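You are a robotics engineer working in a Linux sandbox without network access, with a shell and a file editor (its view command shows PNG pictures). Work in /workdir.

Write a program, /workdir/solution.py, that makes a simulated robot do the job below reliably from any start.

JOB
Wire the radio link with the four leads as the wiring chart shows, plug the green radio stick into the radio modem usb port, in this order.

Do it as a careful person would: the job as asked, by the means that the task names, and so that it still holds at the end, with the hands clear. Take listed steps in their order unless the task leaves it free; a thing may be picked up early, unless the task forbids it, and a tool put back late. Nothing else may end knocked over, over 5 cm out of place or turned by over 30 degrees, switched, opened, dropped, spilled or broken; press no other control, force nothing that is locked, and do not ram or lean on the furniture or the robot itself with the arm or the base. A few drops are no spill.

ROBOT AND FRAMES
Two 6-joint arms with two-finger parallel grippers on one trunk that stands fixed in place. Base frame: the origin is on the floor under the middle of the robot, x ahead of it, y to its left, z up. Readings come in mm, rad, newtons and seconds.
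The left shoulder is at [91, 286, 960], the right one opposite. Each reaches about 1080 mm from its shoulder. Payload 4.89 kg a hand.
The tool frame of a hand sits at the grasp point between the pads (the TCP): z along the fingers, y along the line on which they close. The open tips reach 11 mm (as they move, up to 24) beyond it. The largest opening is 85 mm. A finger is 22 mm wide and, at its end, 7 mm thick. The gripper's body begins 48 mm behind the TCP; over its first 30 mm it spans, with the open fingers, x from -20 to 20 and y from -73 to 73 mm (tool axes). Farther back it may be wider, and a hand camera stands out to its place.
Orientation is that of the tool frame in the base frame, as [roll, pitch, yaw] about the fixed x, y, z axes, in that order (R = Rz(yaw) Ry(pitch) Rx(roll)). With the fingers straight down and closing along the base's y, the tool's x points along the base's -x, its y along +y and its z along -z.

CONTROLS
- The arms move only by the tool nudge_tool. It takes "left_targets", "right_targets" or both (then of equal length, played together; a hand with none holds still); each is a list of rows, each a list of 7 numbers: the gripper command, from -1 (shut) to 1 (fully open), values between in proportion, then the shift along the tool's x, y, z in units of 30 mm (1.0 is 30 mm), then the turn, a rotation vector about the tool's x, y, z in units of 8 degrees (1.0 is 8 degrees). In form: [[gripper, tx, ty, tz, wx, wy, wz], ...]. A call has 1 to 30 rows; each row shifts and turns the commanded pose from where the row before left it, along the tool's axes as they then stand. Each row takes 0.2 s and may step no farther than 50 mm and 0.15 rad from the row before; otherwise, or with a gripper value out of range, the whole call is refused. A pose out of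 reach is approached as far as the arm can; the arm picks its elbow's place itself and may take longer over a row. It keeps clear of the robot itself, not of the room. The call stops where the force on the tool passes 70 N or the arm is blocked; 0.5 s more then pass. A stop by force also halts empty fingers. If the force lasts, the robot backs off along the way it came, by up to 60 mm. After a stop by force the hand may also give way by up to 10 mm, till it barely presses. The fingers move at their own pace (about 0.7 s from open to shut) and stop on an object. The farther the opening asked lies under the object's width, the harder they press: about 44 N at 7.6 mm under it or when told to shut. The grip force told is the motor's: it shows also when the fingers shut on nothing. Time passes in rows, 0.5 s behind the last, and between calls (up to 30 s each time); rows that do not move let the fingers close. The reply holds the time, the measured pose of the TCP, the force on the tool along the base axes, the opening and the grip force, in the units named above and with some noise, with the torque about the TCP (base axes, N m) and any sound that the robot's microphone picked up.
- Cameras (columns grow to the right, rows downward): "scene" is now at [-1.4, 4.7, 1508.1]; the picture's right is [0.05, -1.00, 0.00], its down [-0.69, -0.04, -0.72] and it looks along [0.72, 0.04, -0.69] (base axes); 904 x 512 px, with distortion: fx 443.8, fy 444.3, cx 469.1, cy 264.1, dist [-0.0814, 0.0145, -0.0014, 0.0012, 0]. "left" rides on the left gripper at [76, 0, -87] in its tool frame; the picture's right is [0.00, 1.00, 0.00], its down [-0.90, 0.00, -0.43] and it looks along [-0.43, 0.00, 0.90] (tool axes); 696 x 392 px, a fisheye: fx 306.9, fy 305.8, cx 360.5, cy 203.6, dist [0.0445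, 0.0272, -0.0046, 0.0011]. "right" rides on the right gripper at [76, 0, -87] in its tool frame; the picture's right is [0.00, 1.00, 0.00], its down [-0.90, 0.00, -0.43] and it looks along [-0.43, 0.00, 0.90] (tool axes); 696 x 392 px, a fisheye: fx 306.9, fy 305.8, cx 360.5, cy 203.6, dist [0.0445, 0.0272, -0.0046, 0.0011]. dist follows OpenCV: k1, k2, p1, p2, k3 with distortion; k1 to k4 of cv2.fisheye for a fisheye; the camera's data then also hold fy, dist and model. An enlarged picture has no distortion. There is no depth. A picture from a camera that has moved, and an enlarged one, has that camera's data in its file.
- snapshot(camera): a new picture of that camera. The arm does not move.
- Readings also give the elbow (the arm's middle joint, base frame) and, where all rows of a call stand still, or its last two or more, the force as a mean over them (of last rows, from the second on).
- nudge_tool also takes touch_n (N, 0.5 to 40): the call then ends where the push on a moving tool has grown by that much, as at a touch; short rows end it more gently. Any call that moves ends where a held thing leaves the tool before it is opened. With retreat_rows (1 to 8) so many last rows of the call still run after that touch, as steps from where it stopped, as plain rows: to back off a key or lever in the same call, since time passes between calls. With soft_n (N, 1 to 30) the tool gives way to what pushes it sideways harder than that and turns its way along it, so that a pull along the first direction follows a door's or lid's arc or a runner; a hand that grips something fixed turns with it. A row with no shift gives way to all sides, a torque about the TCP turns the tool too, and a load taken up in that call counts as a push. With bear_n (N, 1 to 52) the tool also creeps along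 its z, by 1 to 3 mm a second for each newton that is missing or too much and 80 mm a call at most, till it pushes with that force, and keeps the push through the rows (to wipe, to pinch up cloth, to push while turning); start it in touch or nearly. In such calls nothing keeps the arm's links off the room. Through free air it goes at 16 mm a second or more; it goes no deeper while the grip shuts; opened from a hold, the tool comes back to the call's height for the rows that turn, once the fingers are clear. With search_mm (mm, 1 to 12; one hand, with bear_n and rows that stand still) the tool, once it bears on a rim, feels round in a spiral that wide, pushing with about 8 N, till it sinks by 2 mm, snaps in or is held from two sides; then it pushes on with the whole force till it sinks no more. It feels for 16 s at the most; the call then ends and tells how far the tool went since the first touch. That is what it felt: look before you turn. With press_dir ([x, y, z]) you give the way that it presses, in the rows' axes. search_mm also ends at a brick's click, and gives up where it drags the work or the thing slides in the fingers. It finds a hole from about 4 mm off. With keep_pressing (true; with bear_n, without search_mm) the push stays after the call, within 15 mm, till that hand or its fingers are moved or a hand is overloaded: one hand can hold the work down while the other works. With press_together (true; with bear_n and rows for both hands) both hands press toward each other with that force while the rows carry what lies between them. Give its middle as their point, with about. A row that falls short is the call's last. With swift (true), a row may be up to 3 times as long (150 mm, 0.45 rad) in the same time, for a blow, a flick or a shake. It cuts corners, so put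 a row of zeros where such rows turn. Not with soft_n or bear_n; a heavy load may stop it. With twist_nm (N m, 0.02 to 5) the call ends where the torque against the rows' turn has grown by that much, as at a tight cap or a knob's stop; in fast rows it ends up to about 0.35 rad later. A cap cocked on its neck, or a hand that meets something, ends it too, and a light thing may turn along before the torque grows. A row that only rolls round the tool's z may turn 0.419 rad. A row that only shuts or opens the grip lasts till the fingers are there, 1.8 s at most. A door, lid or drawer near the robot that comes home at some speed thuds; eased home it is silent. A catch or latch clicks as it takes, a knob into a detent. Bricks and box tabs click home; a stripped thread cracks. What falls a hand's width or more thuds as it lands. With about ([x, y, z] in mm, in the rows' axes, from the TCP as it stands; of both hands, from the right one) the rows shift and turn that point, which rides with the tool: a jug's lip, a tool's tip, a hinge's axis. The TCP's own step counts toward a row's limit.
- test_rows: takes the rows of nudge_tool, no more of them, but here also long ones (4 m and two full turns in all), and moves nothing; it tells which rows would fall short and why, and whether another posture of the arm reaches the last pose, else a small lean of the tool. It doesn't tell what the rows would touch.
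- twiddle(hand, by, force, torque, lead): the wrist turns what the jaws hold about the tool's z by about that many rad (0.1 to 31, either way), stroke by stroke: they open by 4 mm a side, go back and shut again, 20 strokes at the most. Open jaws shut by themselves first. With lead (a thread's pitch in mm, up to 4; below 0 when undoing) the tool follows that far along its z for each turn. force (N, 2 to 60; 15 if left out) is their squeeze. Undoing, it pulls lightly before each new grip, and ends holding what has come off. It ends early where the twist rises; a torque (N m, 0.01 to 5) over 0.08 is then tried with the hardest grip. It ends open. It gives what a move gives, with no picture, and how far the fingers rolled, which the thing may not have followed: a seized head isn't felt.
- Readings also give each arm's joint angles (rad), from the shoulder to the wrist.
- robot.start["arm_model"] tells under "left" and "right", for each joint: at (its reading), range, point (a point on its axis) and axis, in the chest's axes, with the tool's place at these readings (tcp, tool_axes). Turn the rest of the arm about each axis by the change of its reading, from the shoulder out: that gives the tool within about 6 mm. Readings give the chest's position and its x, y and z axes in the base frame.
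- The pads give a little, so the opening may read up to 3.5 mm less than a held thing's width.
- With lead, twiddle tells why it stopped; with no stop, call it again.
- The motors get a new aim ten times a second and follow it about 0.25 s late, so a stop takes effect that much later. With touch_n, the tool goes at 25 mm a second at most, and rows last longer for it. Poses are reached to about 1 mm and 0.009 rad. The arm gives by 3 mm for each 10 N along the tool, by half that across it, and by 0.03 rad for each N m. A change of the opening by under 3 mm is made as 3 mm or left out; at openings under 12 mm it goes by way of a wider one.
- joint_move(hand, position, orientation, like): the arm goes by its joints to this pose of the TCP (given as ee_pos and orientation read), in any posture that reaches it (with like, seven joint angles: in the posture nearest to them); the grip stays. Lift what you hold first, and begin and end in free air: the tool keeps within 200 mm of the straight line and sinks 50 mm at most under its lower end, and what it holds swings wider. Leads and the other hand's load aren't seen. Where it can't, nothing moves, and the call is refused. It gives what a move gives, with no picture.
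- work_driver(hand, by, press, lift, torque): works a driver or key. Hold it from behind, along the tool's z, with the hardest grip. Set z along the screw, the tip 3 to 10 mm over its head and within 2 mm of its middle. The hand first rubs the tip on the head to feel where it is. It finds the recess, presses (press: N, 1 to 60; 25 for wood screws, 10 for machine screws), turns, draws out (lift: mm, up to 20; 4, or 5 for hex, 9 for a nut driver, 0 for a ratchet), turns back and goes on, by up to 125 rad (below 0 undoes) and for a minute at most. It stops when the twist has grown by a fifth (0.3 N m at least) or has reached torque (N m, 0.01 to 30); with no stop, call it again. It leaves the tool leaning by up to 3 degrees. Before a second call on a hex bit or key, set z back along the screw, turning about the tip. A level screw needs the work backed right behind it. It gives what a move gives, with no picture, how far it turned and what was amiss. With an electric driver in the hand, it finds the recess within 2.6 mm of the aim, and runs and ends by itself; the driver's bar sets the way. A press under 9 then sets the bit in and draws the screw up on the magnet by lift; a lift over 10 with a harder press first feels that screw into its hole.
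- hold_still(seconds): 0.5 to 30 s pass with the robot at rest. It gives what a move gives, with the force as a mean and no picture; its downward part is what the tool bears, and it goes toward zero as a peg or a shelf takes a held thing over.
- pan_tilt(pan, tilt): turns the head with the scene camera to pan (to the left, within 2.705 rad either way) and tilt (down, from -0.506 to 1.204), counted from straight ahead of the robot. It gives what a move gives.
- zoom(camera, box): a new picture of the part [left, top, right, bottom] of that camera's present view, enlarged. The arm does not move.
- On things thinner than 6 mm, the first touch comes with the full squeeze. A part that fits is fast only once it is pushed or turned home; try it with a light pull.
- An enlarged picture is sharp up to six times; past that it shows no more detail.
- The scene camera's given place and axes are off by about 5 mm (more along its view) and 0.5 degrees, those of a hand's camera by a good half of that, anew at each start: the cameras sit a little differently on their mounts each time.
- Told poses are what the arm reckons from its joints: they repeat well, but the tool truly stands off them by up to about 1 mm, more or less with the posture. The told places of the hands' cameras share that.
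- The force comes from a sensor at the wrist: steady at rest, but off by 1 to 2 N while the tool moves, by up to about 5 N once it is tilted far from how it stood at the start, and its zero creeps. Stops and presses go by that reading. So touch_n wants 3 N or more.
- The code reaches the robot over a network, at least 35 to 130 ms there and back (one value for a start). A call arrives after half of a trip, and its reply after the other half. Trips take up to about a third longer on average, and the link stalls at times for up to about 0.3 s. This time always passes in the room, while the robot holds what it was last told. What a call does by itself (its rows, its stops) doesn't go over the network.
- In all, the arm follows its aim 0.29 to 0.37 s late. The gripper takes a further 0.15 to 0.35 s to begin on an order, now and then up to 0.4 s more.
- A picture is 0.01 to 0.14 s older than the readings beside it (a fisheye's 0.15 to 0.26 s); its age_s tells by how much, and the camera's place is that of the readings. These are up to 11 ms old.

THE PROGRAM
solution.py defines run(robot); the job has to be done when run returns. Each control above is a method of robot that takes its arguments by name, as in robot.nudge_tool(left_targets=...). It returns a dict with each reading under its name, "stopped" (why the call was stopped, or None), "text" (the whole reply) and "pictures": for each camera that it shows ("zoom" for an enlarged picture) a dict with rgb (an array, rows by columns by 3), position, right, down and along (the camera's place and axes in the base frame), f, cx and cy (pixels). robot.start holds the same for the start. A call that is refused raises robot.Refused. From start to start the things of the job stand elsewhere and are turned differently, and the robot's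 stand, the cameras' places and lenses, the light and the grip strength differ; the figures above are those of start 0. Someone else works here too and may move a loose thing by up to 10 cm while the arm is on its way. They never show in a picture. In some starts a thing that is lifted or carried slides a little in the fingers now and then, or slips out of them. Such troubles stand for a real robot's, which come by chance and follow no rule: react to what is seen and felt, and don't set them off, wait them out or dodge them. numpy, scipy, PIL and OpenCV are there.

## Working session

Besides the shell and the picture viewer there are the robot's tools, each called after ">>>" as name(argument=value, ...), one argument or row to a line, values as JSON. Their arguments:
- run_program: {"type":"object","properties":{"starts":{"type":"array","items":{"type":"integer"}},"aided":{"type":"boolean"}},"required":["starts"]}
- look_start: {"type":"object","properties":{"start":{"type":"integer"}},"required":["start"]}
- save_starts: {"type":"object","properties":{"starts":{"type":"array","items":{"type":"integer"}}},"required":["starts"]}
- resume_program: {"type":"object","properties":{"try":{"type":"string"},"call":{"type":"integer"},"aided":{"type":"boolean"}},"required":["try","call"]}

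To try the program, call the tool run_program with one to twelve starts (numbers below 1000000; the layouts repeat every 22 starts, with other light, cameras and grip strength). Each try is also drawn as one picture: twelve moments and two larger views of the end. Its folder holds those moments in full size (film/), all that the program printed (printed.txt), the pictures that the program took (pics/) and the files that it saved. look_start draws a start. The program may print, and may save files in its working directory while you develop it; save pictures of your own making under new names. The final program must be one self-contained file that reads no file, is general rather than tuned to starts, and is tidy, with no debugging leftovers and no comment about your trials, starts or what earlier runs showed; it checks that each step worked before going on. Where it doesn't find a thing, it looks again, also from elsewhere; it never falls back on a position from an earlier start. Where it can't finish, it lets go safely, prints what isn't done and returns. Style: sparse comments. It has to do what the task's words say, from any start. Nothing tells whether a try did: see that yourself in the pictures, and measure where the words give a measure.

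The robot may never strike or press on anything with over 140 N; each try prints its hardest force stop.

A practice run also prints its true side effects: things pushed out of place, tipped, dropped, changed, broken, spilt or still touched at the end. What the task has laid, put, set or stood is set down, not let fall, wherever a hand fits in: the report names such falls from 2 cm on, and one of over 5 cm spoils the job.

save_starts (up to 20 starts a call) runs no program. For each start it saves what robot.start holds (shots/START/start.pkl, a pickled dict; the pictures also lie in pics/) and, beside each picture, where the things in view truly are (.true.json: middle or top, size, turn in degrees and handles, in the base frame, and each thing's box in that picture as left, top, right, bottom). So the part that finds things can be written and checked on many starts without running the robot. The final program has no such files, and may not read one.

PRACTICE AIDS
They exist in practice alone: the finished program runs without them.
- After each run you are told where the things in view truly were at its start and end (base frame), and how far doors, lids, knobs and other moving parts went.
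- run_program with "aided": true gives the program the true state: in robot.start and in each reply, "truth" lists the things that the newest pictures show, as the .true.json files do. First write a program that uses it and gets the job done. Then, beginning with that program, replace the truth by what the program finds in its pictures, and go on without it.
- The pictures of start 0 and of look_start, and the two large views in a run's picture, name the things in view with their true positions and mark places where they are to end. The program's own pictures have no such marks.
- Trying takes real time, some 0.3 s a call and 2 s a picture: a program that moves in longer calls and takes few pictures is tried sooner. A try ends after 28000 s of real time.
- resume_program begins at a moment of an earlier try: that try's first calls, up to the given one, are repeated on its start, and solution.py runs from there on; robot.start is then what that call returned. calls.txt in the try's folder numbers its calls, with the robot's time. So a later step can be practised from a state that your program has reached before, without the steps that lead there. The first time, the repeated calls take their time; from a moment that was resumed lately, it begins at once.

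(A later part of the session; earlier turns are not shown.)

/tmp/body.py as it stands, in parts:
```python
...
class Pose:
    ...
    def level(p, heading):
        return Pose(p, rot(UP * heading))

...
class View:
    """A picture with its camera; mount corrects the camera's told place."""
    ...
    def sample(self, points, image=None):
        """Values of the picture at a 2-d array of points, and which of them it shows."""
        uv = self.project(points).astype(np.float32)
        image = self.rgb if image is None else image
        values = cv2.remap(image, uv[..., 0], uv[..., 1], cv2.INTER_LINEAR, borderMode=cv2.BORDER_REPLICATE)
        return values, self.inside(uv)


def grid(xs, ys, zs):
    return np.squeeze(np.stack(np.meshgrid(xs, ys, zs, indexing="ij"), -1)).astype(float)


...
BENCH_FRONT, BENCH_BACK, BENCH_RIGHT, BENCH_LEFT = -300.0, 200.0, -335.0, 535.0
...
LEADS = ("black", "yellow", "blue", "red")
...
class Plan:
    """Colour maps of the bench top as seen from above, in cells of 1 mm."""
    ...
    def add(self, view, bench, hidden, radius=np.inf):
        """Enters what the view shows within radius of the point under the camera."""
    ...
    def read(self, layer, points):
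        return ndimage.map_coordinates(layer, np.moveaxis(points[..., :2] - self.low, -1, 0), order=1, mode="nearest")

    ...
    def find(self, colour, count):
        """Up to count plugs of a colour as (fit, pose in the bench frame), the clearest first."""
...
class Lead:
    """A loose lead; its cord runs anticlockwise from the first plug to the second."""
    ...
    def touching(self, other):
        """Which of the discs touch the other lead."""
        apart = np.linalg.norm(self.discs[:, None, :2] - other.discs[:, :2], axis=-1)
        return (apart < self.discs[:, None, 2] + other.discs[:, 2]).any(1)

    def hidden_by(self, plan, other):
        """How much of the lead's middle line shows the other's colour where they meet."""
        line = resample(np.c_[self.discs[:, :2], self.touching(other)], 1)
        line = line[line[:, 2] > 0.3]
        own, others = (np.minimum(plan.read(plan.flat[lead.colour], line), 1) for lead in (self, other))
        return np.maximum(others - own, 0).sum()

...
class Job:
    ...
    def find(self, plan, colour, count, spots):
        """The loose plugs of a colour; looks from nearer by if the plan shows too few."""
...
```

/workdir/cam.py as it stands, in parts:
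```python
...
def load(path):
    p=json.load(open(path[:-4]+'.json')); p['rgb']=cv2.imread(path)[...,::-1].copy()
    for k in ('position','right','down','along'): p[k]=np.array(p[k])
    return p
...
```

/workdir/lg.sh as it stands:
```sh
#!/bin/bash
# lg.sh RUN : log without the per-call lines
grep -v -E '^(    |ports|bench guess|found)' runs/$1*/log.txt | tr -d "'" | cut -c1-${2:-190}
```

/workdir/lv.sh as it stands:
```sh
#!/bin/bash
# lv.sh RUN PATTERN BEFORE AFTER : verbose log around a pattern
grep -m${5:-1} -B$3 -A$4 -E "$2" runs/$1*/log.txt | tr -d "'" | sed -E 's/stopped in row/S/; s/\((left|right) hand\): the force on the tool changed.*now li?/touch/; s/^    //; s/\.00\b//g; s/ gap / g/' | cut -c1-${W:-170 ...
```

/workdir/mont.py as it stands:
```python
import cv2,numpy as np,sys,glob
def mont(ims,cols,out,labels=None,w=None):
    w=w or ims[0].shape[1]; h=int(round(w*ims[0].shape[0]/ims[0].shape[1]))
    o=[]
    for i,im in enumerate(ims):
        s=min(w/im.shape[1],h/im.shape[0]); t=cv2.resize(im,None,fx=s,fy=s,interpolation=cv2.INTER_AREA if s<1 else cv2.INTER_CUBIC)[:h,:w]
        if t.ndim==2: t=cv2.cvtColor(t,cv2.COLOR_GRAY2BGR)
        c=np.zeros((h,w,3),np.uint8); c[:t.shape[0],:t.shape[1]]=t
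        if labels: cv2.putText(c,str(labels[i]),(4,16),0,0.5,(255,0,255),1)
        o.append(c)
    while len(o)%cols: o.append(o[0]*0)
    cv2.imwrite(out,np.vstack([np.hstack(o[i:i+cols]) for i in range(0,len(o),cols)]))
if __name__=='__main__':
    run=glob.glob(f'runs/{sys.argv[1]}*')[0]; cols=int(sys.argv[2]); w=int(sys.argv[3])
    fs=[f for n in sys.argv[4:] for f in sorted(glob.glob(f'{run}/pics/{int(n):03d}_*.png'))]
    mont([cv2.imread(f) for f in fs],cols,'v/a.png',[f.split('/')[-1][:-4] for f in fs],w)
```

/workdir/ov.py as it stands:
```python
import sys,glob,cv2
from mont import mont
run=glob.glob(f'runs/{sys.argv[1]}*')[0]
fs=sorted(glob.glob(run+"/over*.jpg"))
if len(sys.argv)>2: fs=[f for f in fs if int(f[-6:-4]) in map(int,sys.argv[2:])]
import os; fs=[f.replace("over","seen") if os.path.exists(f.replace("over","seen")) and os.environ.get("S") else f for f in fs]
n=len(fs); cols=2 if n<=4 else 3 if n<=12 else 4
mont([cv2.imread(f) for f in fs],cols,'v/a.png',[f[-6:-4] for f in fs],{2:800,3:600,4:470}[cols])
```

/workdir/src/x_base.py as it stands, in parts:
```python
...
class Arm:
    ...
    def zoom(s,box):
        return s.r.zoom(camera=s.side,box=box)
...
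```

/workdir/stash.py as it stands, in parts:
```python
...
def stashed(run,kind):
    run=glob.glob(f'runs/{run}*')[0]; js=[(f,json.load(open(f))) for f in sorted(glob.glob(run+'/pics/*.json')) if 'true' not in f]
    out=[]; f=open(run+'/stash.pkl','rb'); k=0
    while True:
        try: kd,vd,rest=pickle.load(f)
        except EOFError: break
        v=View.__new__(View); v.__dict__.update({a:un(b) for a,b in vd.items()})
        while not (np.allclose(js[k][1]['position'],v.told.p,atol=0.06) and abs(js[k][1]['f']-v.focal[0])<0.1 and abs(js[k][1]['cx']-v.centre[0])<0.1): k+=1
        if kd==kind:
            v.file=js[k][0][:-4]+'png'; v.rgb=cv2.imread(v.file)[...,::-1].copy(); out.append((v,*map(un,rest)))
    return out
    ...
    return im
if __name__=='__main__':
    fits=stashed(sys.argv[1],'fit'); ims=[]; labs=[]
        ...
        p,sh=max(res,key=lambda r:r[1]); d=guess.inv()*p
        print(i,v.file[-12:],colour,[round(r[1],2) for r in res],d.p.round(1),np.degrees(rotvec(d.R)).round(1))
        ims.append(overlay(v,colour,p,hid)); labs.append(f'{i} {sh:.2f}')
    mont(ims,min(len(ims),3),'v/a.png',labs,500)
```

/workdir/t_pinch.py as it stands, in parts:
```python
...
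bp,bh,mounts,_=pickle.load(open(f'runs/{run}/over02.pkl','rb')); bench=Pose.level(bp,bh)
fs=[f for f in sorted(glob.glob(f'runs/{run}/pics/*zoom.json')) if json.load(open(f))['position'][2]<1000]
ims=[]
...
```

View /workdir/runs/020_start5/film.png

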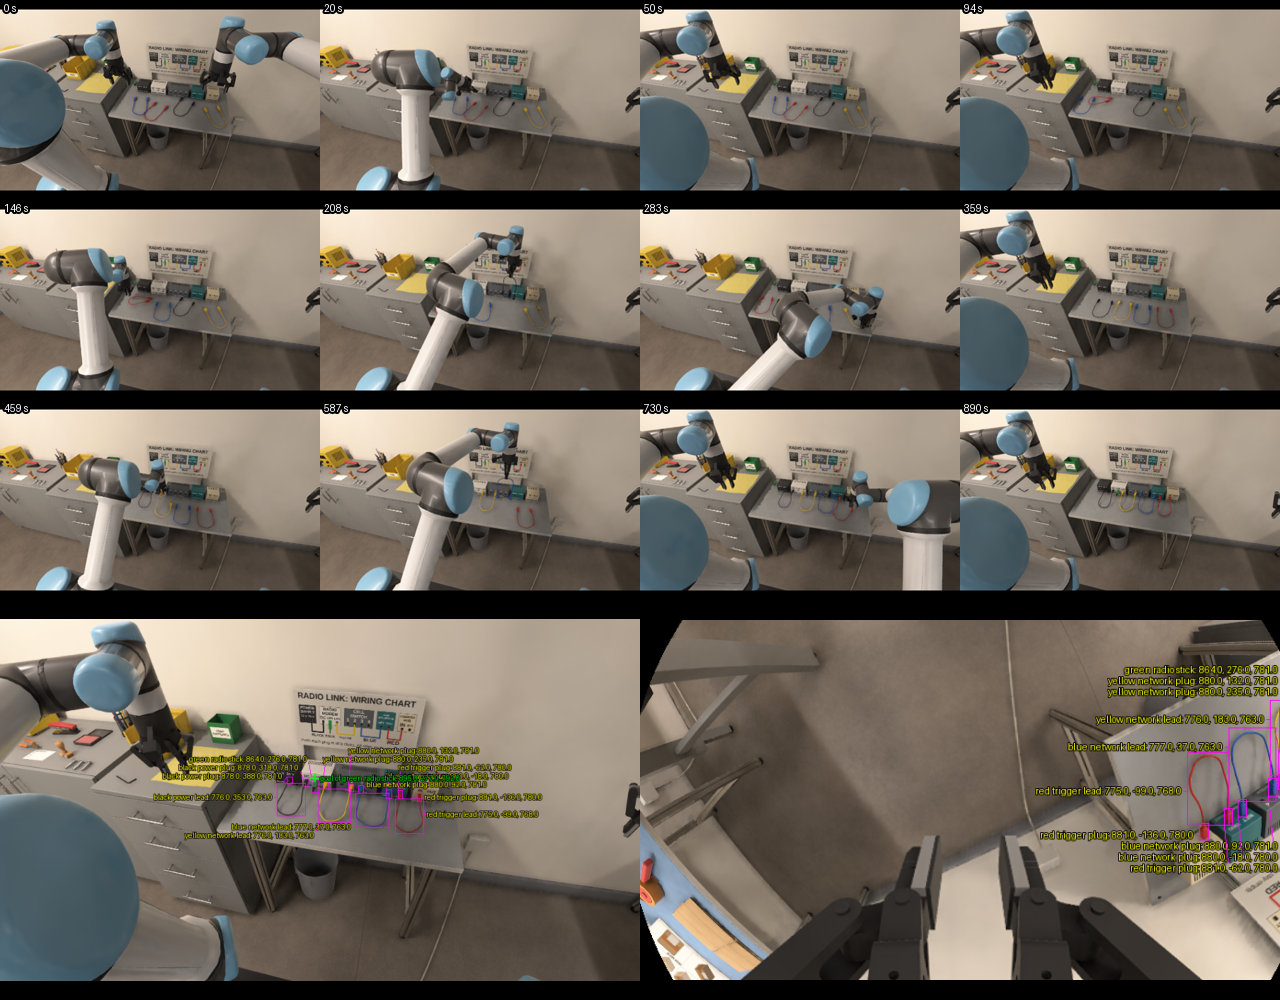

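```bash
cd /workdir; cat > pushes.py <<'E'
import re,sys,glob
rows={}
for f in sorted(glob.glob(f'runs/{sys.argv[1]}*/log.txt')):
    st=f.split('start')[1].split('/')[0]; tk=None
    for l in open(f):
        if l.startswith('taking'): tk=l.split()
        if l.startswith('pushed') and tk:
            n=re.findall(r'-?\d+\.\d+',l)
            key=(tk[1],tk[2])
            rows.setdefault(key,[]).append(f"{st}{tk[4][0] if len(tk)>4 else ''}{'+' if 'again' in l else ''}:{'' if 'True' in l else 'NO '}{n[0]},{n[1]},{n[2]}"+(f"/{n[5]}" if len(n)>5 else ''))
for k,v in rows.items(): print(*k,' | '.join(v))
E
python3 pushes.py 020; ./lv.sh 020_start0 "did not click" 10 5
```

```text
black 24V 0l:1.6,-0.4,1.4/1.7 | 11l:1.5,-1.0,1.6/2.5 | 15l:NO 5.3,-2.1,-7.3/-6.1 | 15l+:NO 7.2,-2.3,-8.1 | 15l:2.2,-2.4,0.4/0.9 | 18l:1.4,-1.0,1.8/2.4 | 20l:NO -1.7,-1.1,3.0/3.6 | 20l+:NO -0.2,-1.0,2.6 | 20l:NO -2.7,-0.9,3.3/4.1 | 20l+:NO -1.8,-0.9,3.3 | 20l:1.2,-0.7,1.5/2.3 | 4l:NO -3.6,-2.1,-0.0/0.0 | 4l+:1.8,-1.8,-0.1 | 5l:1.6,-0.8,1.2/2.0 | 9l:1.4,-1.3,1.4/2.0
black DC 0l:NO -2.1,0.1,3.5/3.7 | 0l+:NO -1.7,-0.0,3.8 | 0l:NO -4.3,-0.2,3.2/3.4 | 0l+:NO -2.6,-0.2,4.1 | 0l:NO -3.9,-0.9,1.3/0.8 | 0l+:2.8,-0.6,-0.9 | 11l:1.7,-0.3,1.5/2.2 | 15l:NO 1.9,-1.9,-6.9/-8.7 | 15l+:NO 8.2,-2.1,-13.5 | 15l:1.4,-1.7,-2.8/-2.3 | 18l:1.7,-0.7,1.4/1.8 | 20l:3.5,-0.5,1.6/2.1 | 4l:1.9,-0.9,1.6/2.4 | 5l:1.4,-0.3,1.2/1.6 | 9l:2.0,-0.8,1.3/1.8
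yellow LAN 0l:2.3,-0.1,1.2/1.3 | 11l:2.3,-0.8,1.4/1.7 | 15l:2.2,-1.9,1.3/1.0 | 18l:NO -0.9,-0.7,1.4/1.9 | 18l+:3.7,-0.6,0.1 | 20l:NO -1.1,-0.3,1.1/1.4 | 20l+:3.7,-0.4,-0.0 | 4l:2.9,-0.8,0.8/0.9 | 5l:3.2,-0.9,0.8/1.4 | 9l:NO -1.2,-0.7,1.6/2.0 | 9l+:3.8,-0.7,0.4
yellow 2 0l:2.9,0.6,0.4/1.0 | 11l:2.4,-0.2,1.1/1.6 | 15l:2.6,-1.5,0.8/1.1 | 18l:2.5,-0.2,1.0/1.6 | 20l:1.8,-0.4,0.9/1.4 | 4l:2.8,-0.7,1.2/1.6 | 5l:1.2,-0.2,0.8/1.1 | 9l:1.7,-0.4,0.9/1.4
blue 3 0l:1.3,0.1,1.2/1.8 | 11l:NO -1.0,0.0,1.0/1.0 | 11l+:2.0,-0.5,0.2 | 15l:NO -3.0,-1.5,1.7/1.9 | 15l+:1.9,-1.4,-0.0 | 18l:NO -0.9,-0.4,0.9/1.2 | 18l+:2.7,-0.3,-0.5 | 20l:NO -1.5,-0.2,1.4/1.5 | 20l+:3.1,-0.0,0.3 | 4l:NO -5.3,-0.6,1.9/2.1 | 4l+:2.9,-0.6,-1.0 | 5l:0.5,-0.3,0.8/1.5 | 9l:1.9,-0.2,1.3/1.5
blue NET 0r:NO -1.6,0.9,0.7/1.5 | 0r+:1.9,0.7,-0.4 | 11r:0.9,0.9,1.3/1.5 | 15r:0.3,0.6,1.8/2.1 | 18l:NO -2.7,0.5,1.3/1.8 | 18l+:2.4,0.5,-0.0 | 20l:NO -1.7,0.8,1.2/1.8 | 20l+:3.0,1.0,-0.2 | 4r:1.5,0.2,0.5/0.9 | 5r:NO -1.7,1.0,0.6/1.4 | 5r+:1.6,1.2,-0.6 | 9l:NO -3.2,0.7,1.5/1.8 | 9l+:1.6,0.6,-0.2
red TRIG 0r:1.9,0.4,0.4/1.1 | 11r:NO -1.3,0.6,1.0/1.3 | 11r+:2.8,0.7,-0.7 | 15r:NO -2.9,0.5,1.3/1.6 | 15r+:2.1,0.3,0.0 | 18l:1.9,0.5,0.3/0.8 | 20l:2.9,0.9,0.5/0.9 | 4r:1.2,0.5,0.4/1.1 | 5r:NO -3.4,1.1,1.1/1.0 | 5r+:1.4,0.9,-0.4 | 9l:NO -1.7,0.5,0.9/0.8 | 9l+:2.2,0.2,-0.1
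red IN 0r:NO -1.5,1.6,1.0/1.2 | 0r+:2.5,1.4,-0.7 | 11r:2.2,1.8,0.3/0.9 | 15r:NO -2.0,1.4,0.7/1.1 | 15r+:0.4,1.5,-0.1 | 18l:NO -1.6,1.4,1.0/1.1 | 18l+:3.0,1.4,-1.0 | 20l:NO 1.2,1.9,0.5/1.0 | 20l+:4.1,1.6,-0.8 | 4r:0.7,1.4,0.7/0.9 | 5r:0.0,1.8,0.7/0.9 | 9l:0.4,1.3,0.8/1.5
green USB 0l:5.0,-0.1,-0.0/0.0 | 11l:0.8,-0.6,1.4/1.7 | 15l:1.4,-1.7,2.5/1.6 | 18l:1.6,-0.8,1.8/1.6 | 20l:2.4,-0.5,1.6/1.7 | 4l:1.9,-0.6,1.6/1.7 | 5l:NO -3.4,-1.4,0.9/0.6 | 5l+:1.9,-0.9,0.6 | 9l:2.1,-0.8,2.1/1.7
slide 0.27 [-0.7 0.0 0.2] [0.0 0.8 0.0]
left 1 t 495 [859.0 268.2 800.2] F [-0.3 -0.2 0.8] g16 
fit black 1 [-0.5 0.3 0.3] [0.1 0.8 -0.3]
slide 0.14 [-0.5 0.0 0.3] [0.0 0.8 0.0]
left 1 t 496.20 [863.2 268.8 800.4] F [-0.1 -0.2 0.7] g16 
left 1 t 497.20 [863.3 267.7 801.3] F [0.2 0.0 0.4] g16 
left 3 t 513.50 [875.9 268.2 804.7] F [-4.7 -0.1 3.0] g16 S 3 (left hand): it sank and bears again, or is held from two sides; the commanded pose is now th
pushed False [-2.1 0.1 3.5] the left tool went since the first touch: [6.6, -0.1, 3.7]
left 5 t 515.30 [877.0 268.0 805.1] F [-40.6 4.1 10.7] g16 
pushed again False [-1.7 -0.0 3.8]
TROUBLE the black plug did not click into DC
left 4 t 518.70 [825.0 269.4 802.5] F [0.3 -0.2 0.1] g16 
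left 2 t 521.10 [826.8 270.3 769.9] F [0.5 0.3 2.3] g16 S 2 touch
left 1 t 522.50 [826.7 270.3 769.8] F [0.2 0.7 0.9] g26.70 
left 4 t 524.10 [822.3 270.1 817.5] F [0.7 0.4 0.6] g26.70 
left 16 t 528.10 [447.2 488.7 1129.8] F [0.7 -0.3 0.5] g26.70 
```

```bash
cd /workdir; for s in 15 20; do grep "^fit" runs/020_start$s/log.txt | awk '{print NR-1, $0}' | grep -E " 2[0-9]\.[0-9] -?[0-9]\.[0-9]\]$" | head -4; done; python3 stash.py 020_start15 1 2 6
```

```text
3 fit black 0.83 [9.0 -0.1 -0.2] [0.2 26.6 0.5]
15 fit black 0.95 [8.7 0.3 1.4] [0.2 27.6 -0.1]
2 fit black 0.77 [8.0 0.2 -0.5] [0.1 25.3 -0.0]
12 fit black 0.79 [8.1 0.0 -0.3] [0.1 25.6 0.0]
1 162_zoom.png black [np.float64(1.0), np.float64(1.0), np.float64(1.0), np.float64(0.87), np.float64(1.0), np.float64(0.2), np.float64(0.29), np.float64(0.92), np.float64(0.92), np.float64(0.92), np.float64(0.57), np.float64(0.92), np.float64(0.27), np.float64(0.31)] [ 0.3 -0.4 -0.3] [-0.  -0.1  0.1]
2 169_zoom.png black [np.float64(1.0), np.float64(1.0), np.float64(0.97), 0.0, np.float64(0.85), np.float64(0.93), np.float64(0.53), np.float64(0.95), np.float64(0.63)] [ 0.1  0.7 -0.1] [ 0.  -1.4 -0.5]
6 191_zoom.png black [np.float64(1.0), np.float64(1.0), np.float64(1.0), np.float64(0.88), np.float64(1.0), np.float64(0.25), np.float64(0.15), np.float64(0.9), np.float64(0.9), np.float64(0.9), np.float64(0.57), np.float64(0.9), np.float64(0.28), np.float64(0.33)] [ 0.1  0.4 -0. ] [-0.1 -1.8  0.5]
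```

View /workdir/v/a.png

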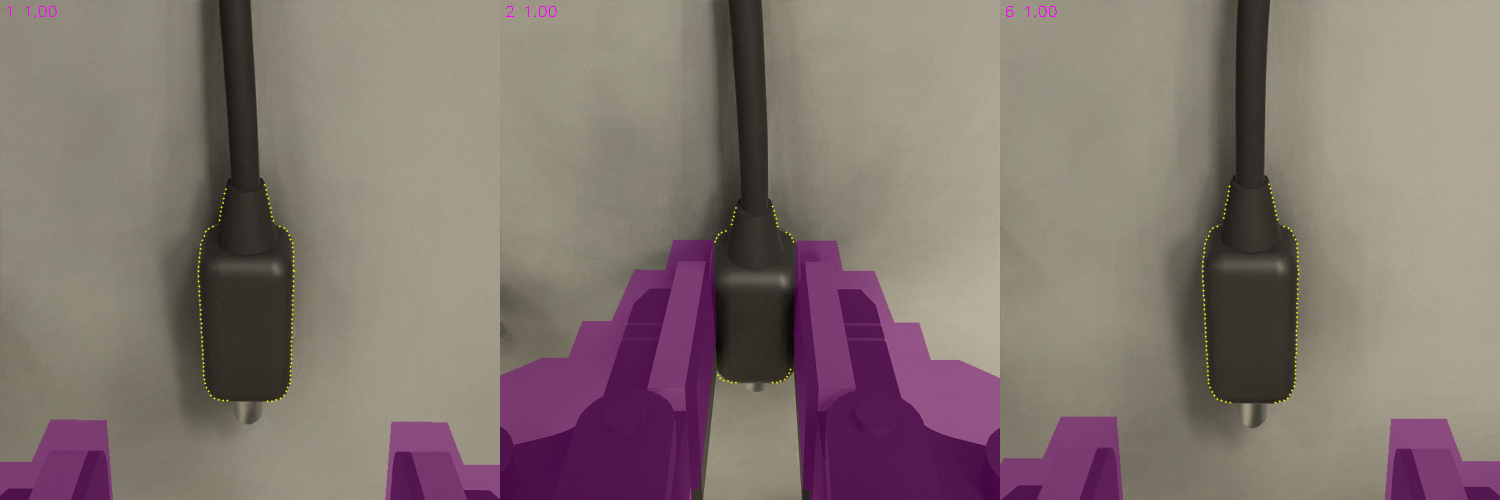

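```bash
cd /workdir; sed -i 's/\[round(r\[1\],2) for r in res\]/[round(float(r[1]),2) for r in res]/; s/ims.append(overlay(v,colour,p,hid))/ims.append(overlay(v,colour,p,hid)[150:600,125:575])/' stash.py; python3 stash.py 020_start15 3 14 15; cp v/a.png v/b.png; python3 stash.py 020_start20 2 12 14; python3 -c "
import cv2,numpy as np; cv2.imwrite('v/a.png',np.vstack([cv2.imread('v/b.png'),cv2.imread('v/a.png')]))"
```

```text
3 171_zoom.png black [0.72, 0.61, 0.26, 0.57, 0.83, 0.0, 0.43, 0.53, 0.35] [ 9.  -0.1 -0.2] [ 0.2 26.6  0.5]
14 227_zoom.png black [0.78, 0.65, 0.74, 0.53, 0.49, 0.32, 0.38, 0.64, 0.25] [-0.2  0.4  0.1] [ 0.   0.2 -1.2]
15 229_zoom.png black [0.8, 0.89, 0.91, 0.0, 0.95, 0.0, 0.46, 0.91, 0.25] [8.7 0.3 1.4] [ 0.2 27.6 -0.1]
2 238_zoom.png black [0.6, 0.39, 0.29, 0.3, 0.77, 0.26, 0.43, 0.54, 0.42] [ 8.   0.2 -0.5] [ 0.1 25.3 -0. ]
12 308_zoom.png black [0.63, 0.45, 0.5, 0.32, 0.79, 0.31, 0.57, 0.57, 0.57] [ 8.1  0.  -0.3] [ 0.1 25.6  0. ]
14 313_zoom.png black [0.84, 0.8, 0.88, 0.79, 0.72, 0.78, 0.52, 0.56, 1.0] [-9.5  0.7 -3.1] [  0.3 -23.3  -0.8]
```

View /workdir/v/a.png

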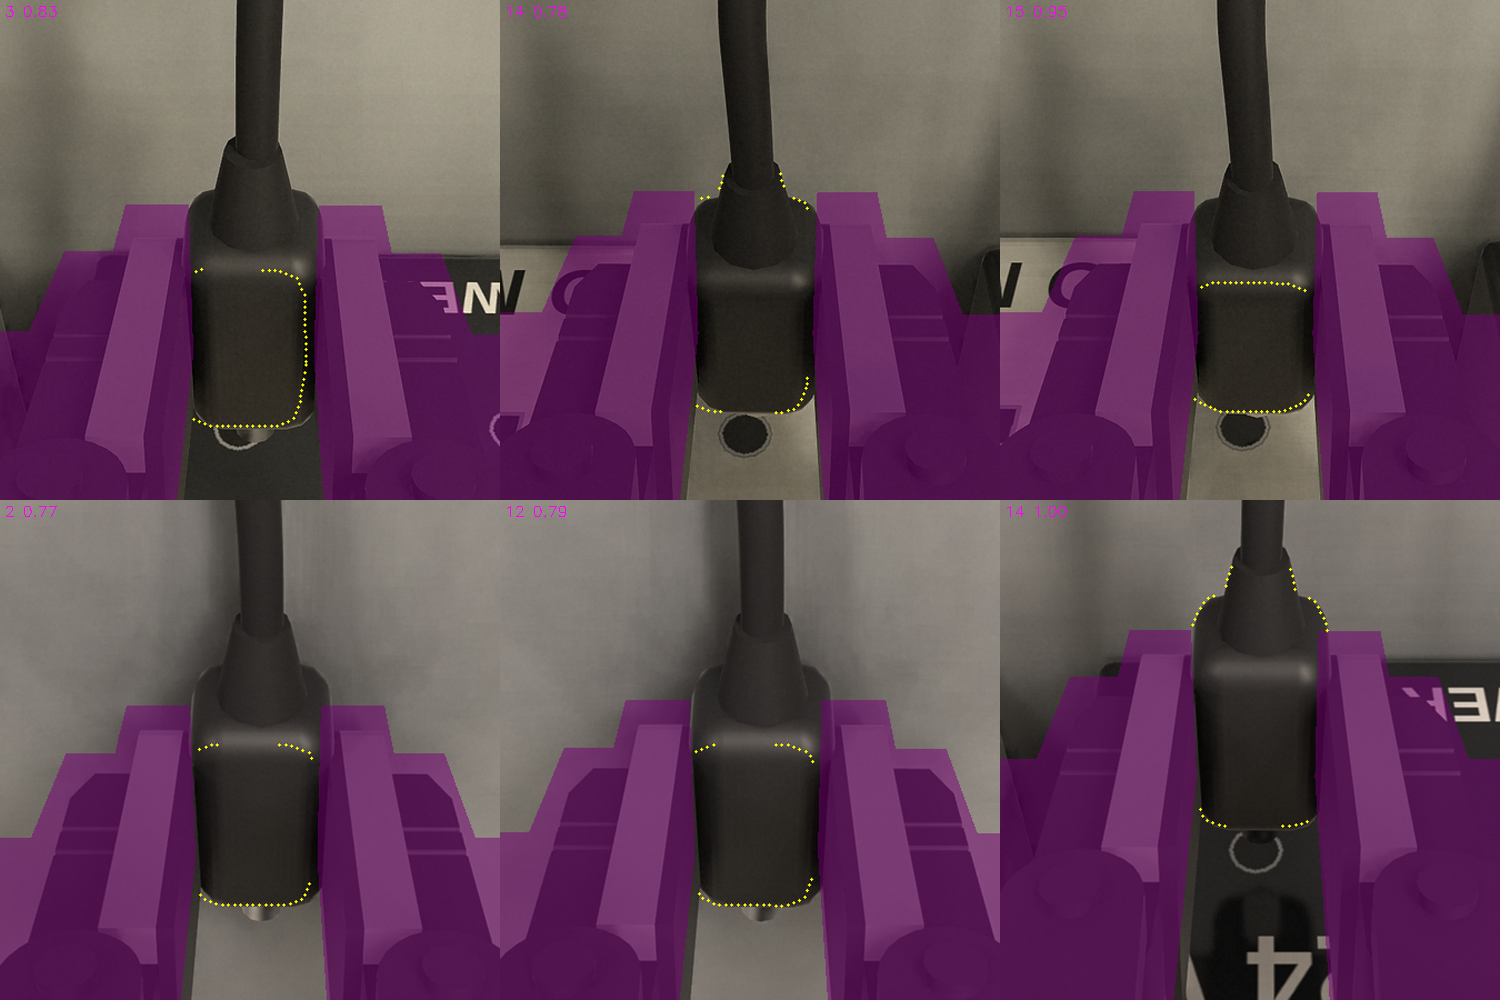

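```bash
cd /workdir; for s in 9 18; do echo == $s; W=260 ./lv.sh 020_start$s "did not get" 9 5; done; echo == 20;  W=200 ./lv.sh 020_start20 "did not get" 7 0 3 | grep -v -E "^(pinched|tips)"
```

```text
== 9
right 2 t 319.20 [476.2 308.8 778.0] F [0.0 -0.3 0.6] g20 
right 4 t 320.90 [476.2 309.0 764.0] F [-0.1 -0.2 1.1] g20 S 4 touch
tips -1.73
right 1 t 322.40 [476.3 308.9 764.1] F [0.0 -0.3 0.5] g4.10 
pinched 4.10 40.60
right 20 t 336.40 [616.2 211.9 998.0] F [-0.3 0.0 -0.3] g3.50 
right 10 t 339 [437.5 46.2 999.0] F [0.4 -0.6 -0.3] g3.50 
right 28 t 344.50 [328.4 154.2 821.1] F [-0.8 0.5 1.5] g3.50 
right 4 t 345.30 [328.2 154.1 821.2] F [-1.2 0.5 1.5] g3.50 
TROUBLE the right hand did not get where it was sent
right 5 t 347 [327.4 154.0 822.0] F [-0.8 0.7 1.0] g3.50 
right 1 t 348.30 [327.4 154.0 822.0] F [-0.6 0.7 1.2] g14.80 
right 4 t 349.10 [326.9 156.0 824.1] F [-0.5 0.4 1.0] g14.80 
right 13 t 352.40 [337.6 -142.1 1130.3] F [-0.4 -0.3 0.2] g14.80 
overview 8
== 18
right 2 t 321.70 [425.1 254.5 777.8] F [0.1 0.1 -0.2] g19.50 
right 4 t 323.20 [425.0 254.3 764.0] F [-0.7 -1.2 2.4] g19.50 
tips -1.15
right 1 t 324.70 [425.3 254.2 764.0] F [0.7 -1.2 5.0] g3.60 
pinched 3.60 42.90
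right 20 t 338.50 [539.3 141.1 997.7] F [0.0 -0.2 -1.1] g3.10 
right 6 t 340.40 [437.3 45.7 999.0] F [0.2 0.1 -0.4] g3.10 
right 28 t 345.90 [328.5 154.0 822.6] F [-0.2 1.8 -0.3] g3.10 
right 4 t 346.80 [328.4 154.0 822.7] F [-0.7 1.9 -0.1] g3.10 
TROUBLE the right hand did not get where it was sent
right 5 t 348.40 [328.5 153.3 821.9] F [-0.4 1.2 -0.7] g3.10 
right 1 t 349.50 [328.4 153.3 821.9] F [-0.1 1.7 -0.8] g14.50 
right 4 t 350.40 [328.2 154.6 823.1] F [0.2 1.1 -1.0] g14.50 
right 13 t 353.80 [337.2 -141.2 1130.3] F [-0.1 0.5 -0.8] g14.50 
overview 8
== 20
right 1 t 238.80 [494.3 319.3 764.1] F [0.5 -0.3 0.6] g4 
right 20 t 252.50 [610.6 207.4 998.4] F [0.0 -0.1 -1.8] g4 
right 6 t 254.50 [500.3 108.1 997.8] F [-0.4 -0.4 0.0] g4 
right 28 t 260.90 [385.1 224.3 777.6] F [-0.6 -0.4 0.5] g4 
right 1 t 261.90 [385.1 224.3 777.6] F [-0.7 -0.3 0.2] g4 
TROUBLE the right hand did not get where it was sent
--
right 1 t 326.10 [360.9 199.4 764.3] F [0.1 -0.3 0.0] g3.60 
right 20 t 340 [500.4 116.5 1002.7] F [-0.1 -0.5 -0.2] g3.60 
right 1 t 341 [504.2 105.1 1002.3] F [-0.6 0.4 0.0] g3.60 
right 28 t 347.40 [385.8 224.3 777.4] F [-0.3 -1.2 0.8] g3.60 
right 1 t 348.40 [385.8 224.4 777.3] F [0.1 -1.0 0.1] g3.60 
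TROUBLE the right hand did not get where it was sent
--
right 1 t 415.10 [380.1 220.0 764.1] F [-0.1 -0.6 0.7] g4 
right 20 t 428.90 [502.5 113.9 998.1] F [-0.1 -0.3 -0.1] g3.60 
right 4 t 430.50 [437.4 45.5 997.6] F [0.3 0.2 -1.0] g3.60 
right 28 t 436.10 [328.8 154.0 821.8] F [0.2 -1.1 0.5] g3.20 
right 4 t 437 [328.9 154.0 820.5] F [-0.1 -1.3 0.5] g3.20 
TROUBLE the right hand did not get where it was sent
```

```bash
cd /workdir; ./lg.sh 020_start5 170 | sed -n 1,22p | grep -v -E "^(tips|pinched)"; S=1 python3 ov.py 020_start5 1 2 3 4 5 6
```

```text
bench [895.5 49.9 740.0] -0.05 [-8.3 -2.2 0.8 3.8 1.0 3.3] [0.4 -0.5 2.2 -0.9 1.0 1.8] [2.0 1.3 0.1 -4.7 -1.9 -2.5]
overview 1
touch blue red 6.80 4.77
covers [(blue, red)] ready [] {black: [-82.0, 71.0], yellow: [-307.0, -150.0], blue: [269.0, 407.0], red: [116.0, 281.0]}
moves [(blue, 460), (red, 320), (yellow, 150), (red, -160), (black, 310), (blue, 0)] {black: 4, yellow: 4, blue: 2, red: 4}
transfer blue 460 left [-256.0 310.2 2.4] 170.00
cord blue 0.79 0.93 2.00 -0.00
overview 2
touch blue red 4.56 0.00
covers [(blue, red)] ready [] {black: [-82.0, 71.0], yellow: [-307.0, -150.0], blue: [395.0, 522.0], red: [247.0, 443.0]}
moves [(blue, 140), (red, 460), (black, 310), (blue, 0), (yellow, 150), (red, -160)] {black: 4, yellow: 4, blue: 2, red: 2}
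transfer blue 140 left [-276.5 457.5 2.4] 170.00
cord blue 0.75 0.95 2.00 -0.10
overview 3
covers [] ready [] {black: [-82.0, 71.0], yellow: [-307.0, -150.0], blue: [87.0, 216.0], red: [247.0, 443.0]}
moves [(red, 460), (black, 310), (blue, 0), (yellow, 150), (red, -160)] {black: 4, yellow: 4, blue: 4, red: 2}
transfer red 460 left [-117.2 441.0 2.4] 175.00
cord red 0.56 0.94 1.00 -0.00
```

View /workdir/v/a.png

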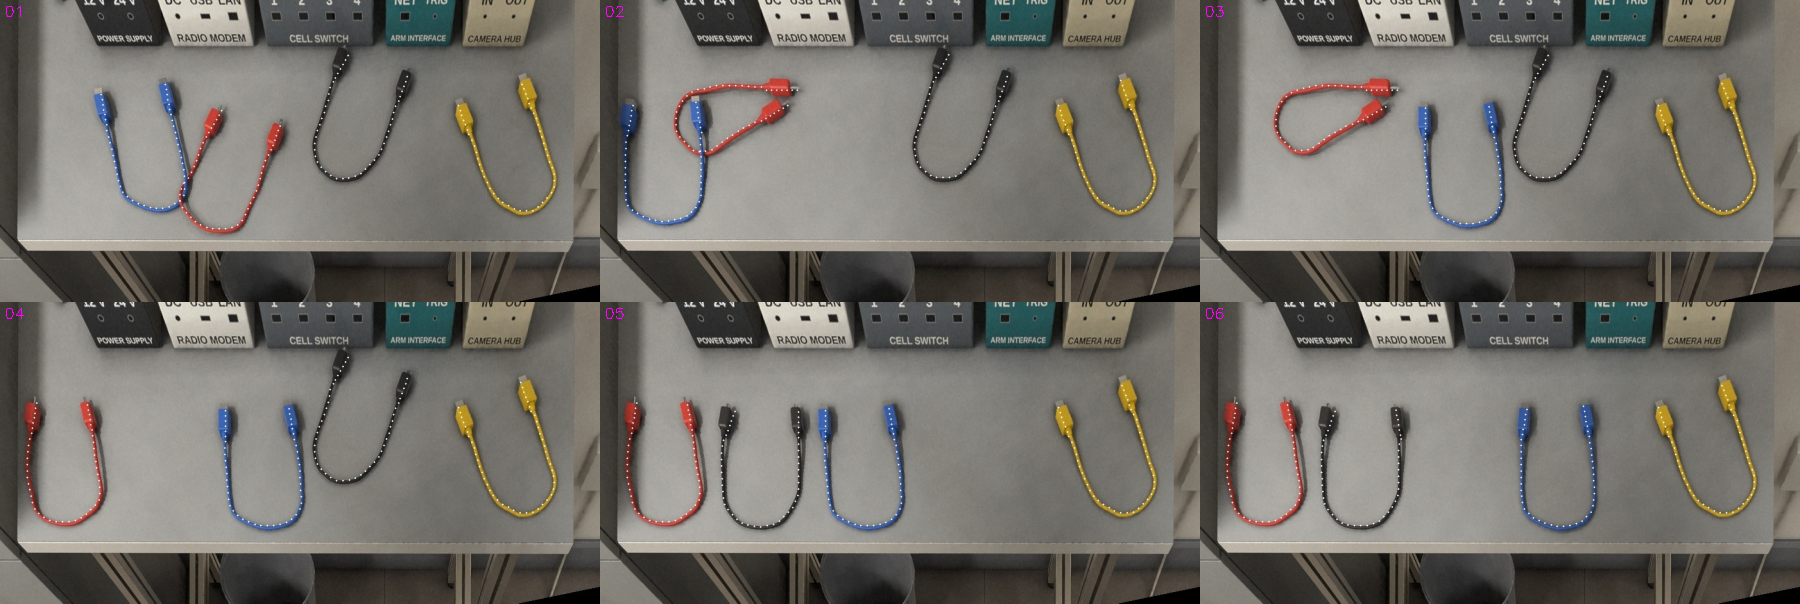

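```bash
cd /workdir; cat src/x_rows.py; ls runs/015_start20; head -c 1200 runs/015_start20/log.txt | tail -c 300; grep -m3 -i -E "short|itself" runs/015_start20/*.txt | cut -c1-600; for s in 0 4 5 9 11 15 18 20; do echo $s $(./lg.sh 020_start$s | grep -m4 -E "^(touch|overview 2)" | sed '/overview/,$d'); done; cat > t_cross.py <<'E'
from stash import *
def overview(run,n):
    run=glob.glob(f'runs/{run}*')[0]
    bp,bh,mounts,_=pickle.load(open(f'{run}/over{n:02d}.pkl','rb')); bench=Pose.level(bp,bh)
    fs=[f for f in sorted(glob.glob(f'{run}/pics/*zoom.json')) if json.load(open(f))['position'][2]>1400][3*n:3*n+3]
    plan=Plan((BENCH_FRONT - 100, BENCH_RIGHT - 40), (BENCH_BACK, BENCH_LEFT + 25)); vs=[]
    for f in fs:
        d=json.load(open(f)); d['rgb']=cv2.imread(f[:-4]+'png')[...,::-1].copy(); vs.append(View(d,mounts['scene']))
    for v in sorted(vs,key=lambda v:v.focal[0]): plan.add(v,bench,np.zeros(v.rgb.shape[:2],np.uint8))
    return plan,bench
if __name__=='__main__':
    ims=[];labs=[]
    for s in (0,4,5,9,11,15,18,20):
        plan,bench=overview(f'020_start{s}',1)
        leads={c:Lead(plan,c,[p for f,p in plan.find(c,2)]) for c in LEADS}
        for a,b in itertools.combinations(leads.values(),2):
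            t=a.touching(b)
            if t.any():
                m=a.discs[t,:2].mean(0); v=plan.views[int(plan.read(plan.source,m[None])[0])]
                ims.append(v.sample(bench(grid(m[0]+np.arange(40,-40,-.25),m[1]+np.arange(40,-40,-.25),4)))[0][...,::-1])
                labs.append(f'{s} {a.colour} {a.hidden_by(plan,b):.1f} {b.colour} {b.hidden_by(plan,a):.1f}')
    mont(ims,5,'v/a.png',labs,320)
E
python3 t_cross.py
```

```text
def run(robot):
    import pickle
    cell = Cell(robot)
    cell.bench = locate_bench(View(cell.pictures["scene"]))
    cell.homes = {side: cell.find_home(arm) for side, arm in cell.arms.items()}
    for side, arm in cell.arms.items():
        arm.move(cell.homes[side])
    out = []
    rng = np.random.default_rng(int(abs(robot.start["left_ee_pos"][0])))
    for side, arm in cell.arms.items():
        n = 0
        while n < 110:
            tilt = rng.uniform(0, 0.8)
            tool = pinch(np.array([rng.uniform(-300, -100), rng.uniform(-260, 460), rng.choice([10, 60, 150])]), rng.choice([-1, 1]) * np.pi / 2, tilt)
            goal = cell.bench * tool
            spare, az, pts = arm.posture(goal)
            span = np.linalg.norm(pts[3] - arm.base)
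            if not (span < 330 or 770 < span < 830) or abs(arm.twist(goal)) > 2.9:
                if rng.random() < 0.001: n += 1
                continue
            n += 1
            at = arm.pose
            mid = Pose((at.p + goal.p) / 2 + 60 * unit(az), at.R @ rot(rotvec(at.R.T @ goal.R) / 2))
            rows = []
            for leg in (mid, goal):
                rows.append([0.0, *map(float, np.r_[at.R.T @ (leg.p - at.p) / 30, rotvec(at.R.T @ leg.R) / np.radians(8)])])
                at = leg
            r = robot.test_rows(**{side + "_targets": rows})
            out.append((side, goal.p, goal.R, span, arm.twist(goal), r["text"]))
    pickle.dump(out, open("rows.pkl", "wb"))
    arm = cell.arms["left"]
    plan = cell.overview()
    cell.look_down(plan, 60, 440)
calls.txt
film
film.png
log.txt
over01.jpg
over01.pkl
over02.jpg
over02.pkl
pics
printed.txt
rows.pkl
solution.py
bench guess [626.2 74.0 734.0] -45.05 10
    left 5 t 6.60 [447.1 489.2 1130.0] F [0.0 -0.4 -0.2] gap 85.30 
    right 7 t 8.70 [361.9 -167.1 1130.1] F [0.0 -0.4 -0.1] gap 85.30 
overview 1
    left 16 t 39.90 [945.7 376.6 908.3] F [0.0 -0.5 0.2] gap 85.30 
overview 2
0 touch black red 2.33 0.00
4 touch black yellow 0.00 7.64 touch blue red 9.26 0.00
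5 touch blue red 6.80 4.77
9 touch black red 3.77 0.00
11 touch blue red 9.09 0.00
15 touch black red 2.71 0.00
18 touch black red 0.00 8.95
20 touch blue red 5.32 0.00
```

View /workdir/v/a.png

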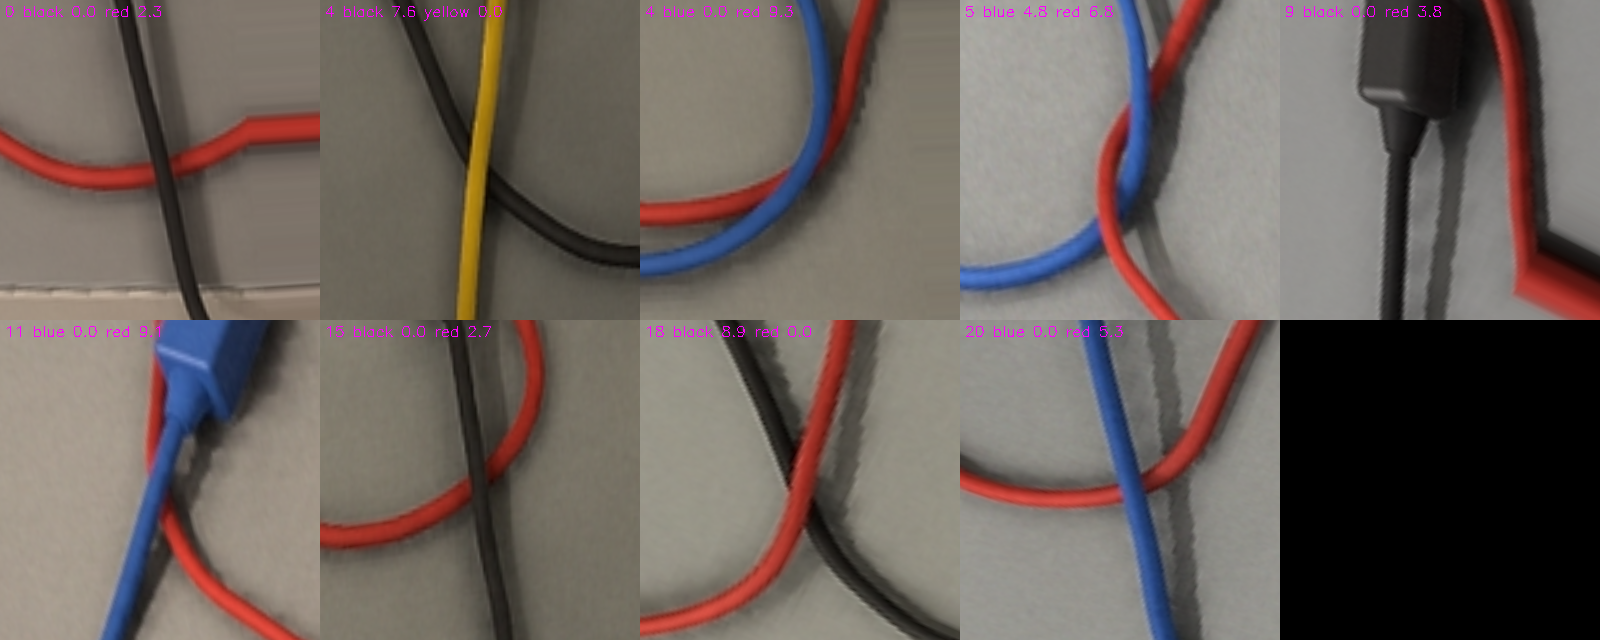

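```bash
cd /workdir; ./lg.sh 020_start18 150 | grep -B7 -A3 "close cleanly"; echo; ./lg.sh 020_start20 150 | grep -B52 "brought within" | grep -v "^taking green USB -" | awk '/^shoving/{printf "%s ",$0;next}1' | cut -c1-150; python3 - <<'E'
import pickle,re,collections
out=pickle.load(open('runs/015_start20/rows.pkl','rb'))
c=collections.Counter(re.sub(r'-?\d+(\.\d+)?','#',o[5])[:330] for o in out)
for t,n in c.most_common(8): print(n,t.replace('\n',' | '))
E
```

```text
check red IN True
overview 20
overview 21
taking green USB 8.81 left [32.0 4.6] False 32
fit green 0.93 [-1.6 -1.6 -1.1] [0.2 -0.4 2.8]
staged 21.60 0.10
shut 0.00 34.50
TROUBLE the fingers did not close cleanly on the green plug
overview 22
overview 23
taking green USB 9.59 left [16.0 0.0] False 32

check red TRIG True
fit red 1.00 [2.3 2.4 -0.9] [0.2 0.2 -0.0]
check red IN True
overview 24
overview 25
shoving [105.0 432.0] -10.00 7.96 [36.7 5.7 6.9 0.7 0.0] fit green 0.93 [-3.1 -0.8 -1.0] [-3.7 -0.4 -1.5]
shoving [101.8 431.8] -11.47 7.31 [36.7 5.7 0.0 0.2 0.0] fit green 0.95 [-0.1 -0.3 -1.0] [-3.3 -0.1 -0.2]
shoving [72.1 438.3] -11.69 9.09 [27.5 5.7 6.9 0.0 0.0] fit green 0.95 [15.3 0.5 -0.8] [-2.3 -0.7 -1.2]
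shoving [87.2 435.7] -12.91 7.64 [32.1 5.7 6.9 -0.5 0.0] fit green 0.94 [-0.1 -0.1 -0.9] [-2.7 -0.4 -0.2]
shoving [57.6 440.4] -13.12 6.88 [18.3 0.0 6.9 -0.4 0.0] fit green 0.95 [15.8 -1.4 -0.6] [-0.5 -0.6 6.0]
shoving [72.7 435.4] -7.17 8.52 [27.5 5.7 6.9 2.2 0.0] fit green 0.95 [-0.4 -0.4 -0.6] [-1.6 -0.2 -0.3]
shoving [42.1 435.3] -7.45 7.82 [18.3 5.7 6.9 2.9 0.0] fit green 0.95 [15.5 -0.6 -0.9] [-1.9 -0.5 5.8]
shoving [57.4 432.7] -1.61 3.94 [27.5 11.5 0.0 5.1 0.0] fit green 0.93 [-0.2 0.1 -0.9] [-4.2 -0.2 -0.2]
shoving [27.5 432.1] -1.83 4.76 [22.9 11.5 0.0 6.1 0.0] fit green 0.95 [16.2 0.7 -0.7] [-5.5 -0.2 -0.8]
shoving [43.6 432.3] -2.66 4.68 [22.9 11.5 0.0 5.1 0.0] fit green 0.95 [-0.1 -0.2 -1.1] [-3.9 0.0 -0.2]
shoving [14.0 432.2] -2.90 5.14 [18.3 11.5 0.0 6.3 0.0] fit green 0.95 [15.6 1.1 -0.8] [-4.1 -0.1 0.1]
shoving [29.7 432.6] -2.79 4.41 [22.9 11.5 0.0 5.6 0.0] fit green 0.95 [-0.0 0.0 -0.9] [-4.9 0.2 -0.2]
shoving [-0.1 432.8] -3.02 5.13 [13.8 11.5 0.0 6.9 0.0] fit green 0.94 [16.1 2.1 -1.0] [-3.9 -0.0 -1.1]
shoving [16.1 434.0] -4.15 5.42 [18.3 11.5 0.0 5.4 0.0] fit green 0.95 [-0.9 -0.8 -1.4] [-1.8 0.3 -0.4]
taking green USB 7.44 left [16.0 -9.2] False 32
fit green 0.94 [16.8 3.6 -1.8] [-2.7 0.2 0.3]
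shoving [2.7 436.1] -4.23 7.11 [9.2 5.7 6.9 5.7 0.0] fit green 0.95 [-1.7 -1.9 -2.1] [-0.4 0.4 -0.0]
TROUBLE the green plug could not be brought within reach
189 every row is in reach
12 right hand would fall short: row # (row #: joint # at its end (# is at the shoulder); short by # mm and # rad; another posture of the arm reaches the last pose)
11 left hand would fall short: row # (row #: the arm would meet the robot's body; short by # mm and # rad; no clear posture reaches the last pose from here; it does with the tool turned by [#, #, #] rad about the base axes)
5 right hand would fall short: row # (row #: joint # at its end (# is at the shoulder); short by # mm and # rad; no clear posture reaches the last pose from here; it does with the tool turned by [#, #, #] rad about the base axes)
1 right hand would fall short: row # (row #: the arm would meet the other arm; short by # mm and # rad; no clear posture reaches the last pose from here; it does with the tool turned by [#, #, #] rad about the base axes)
```

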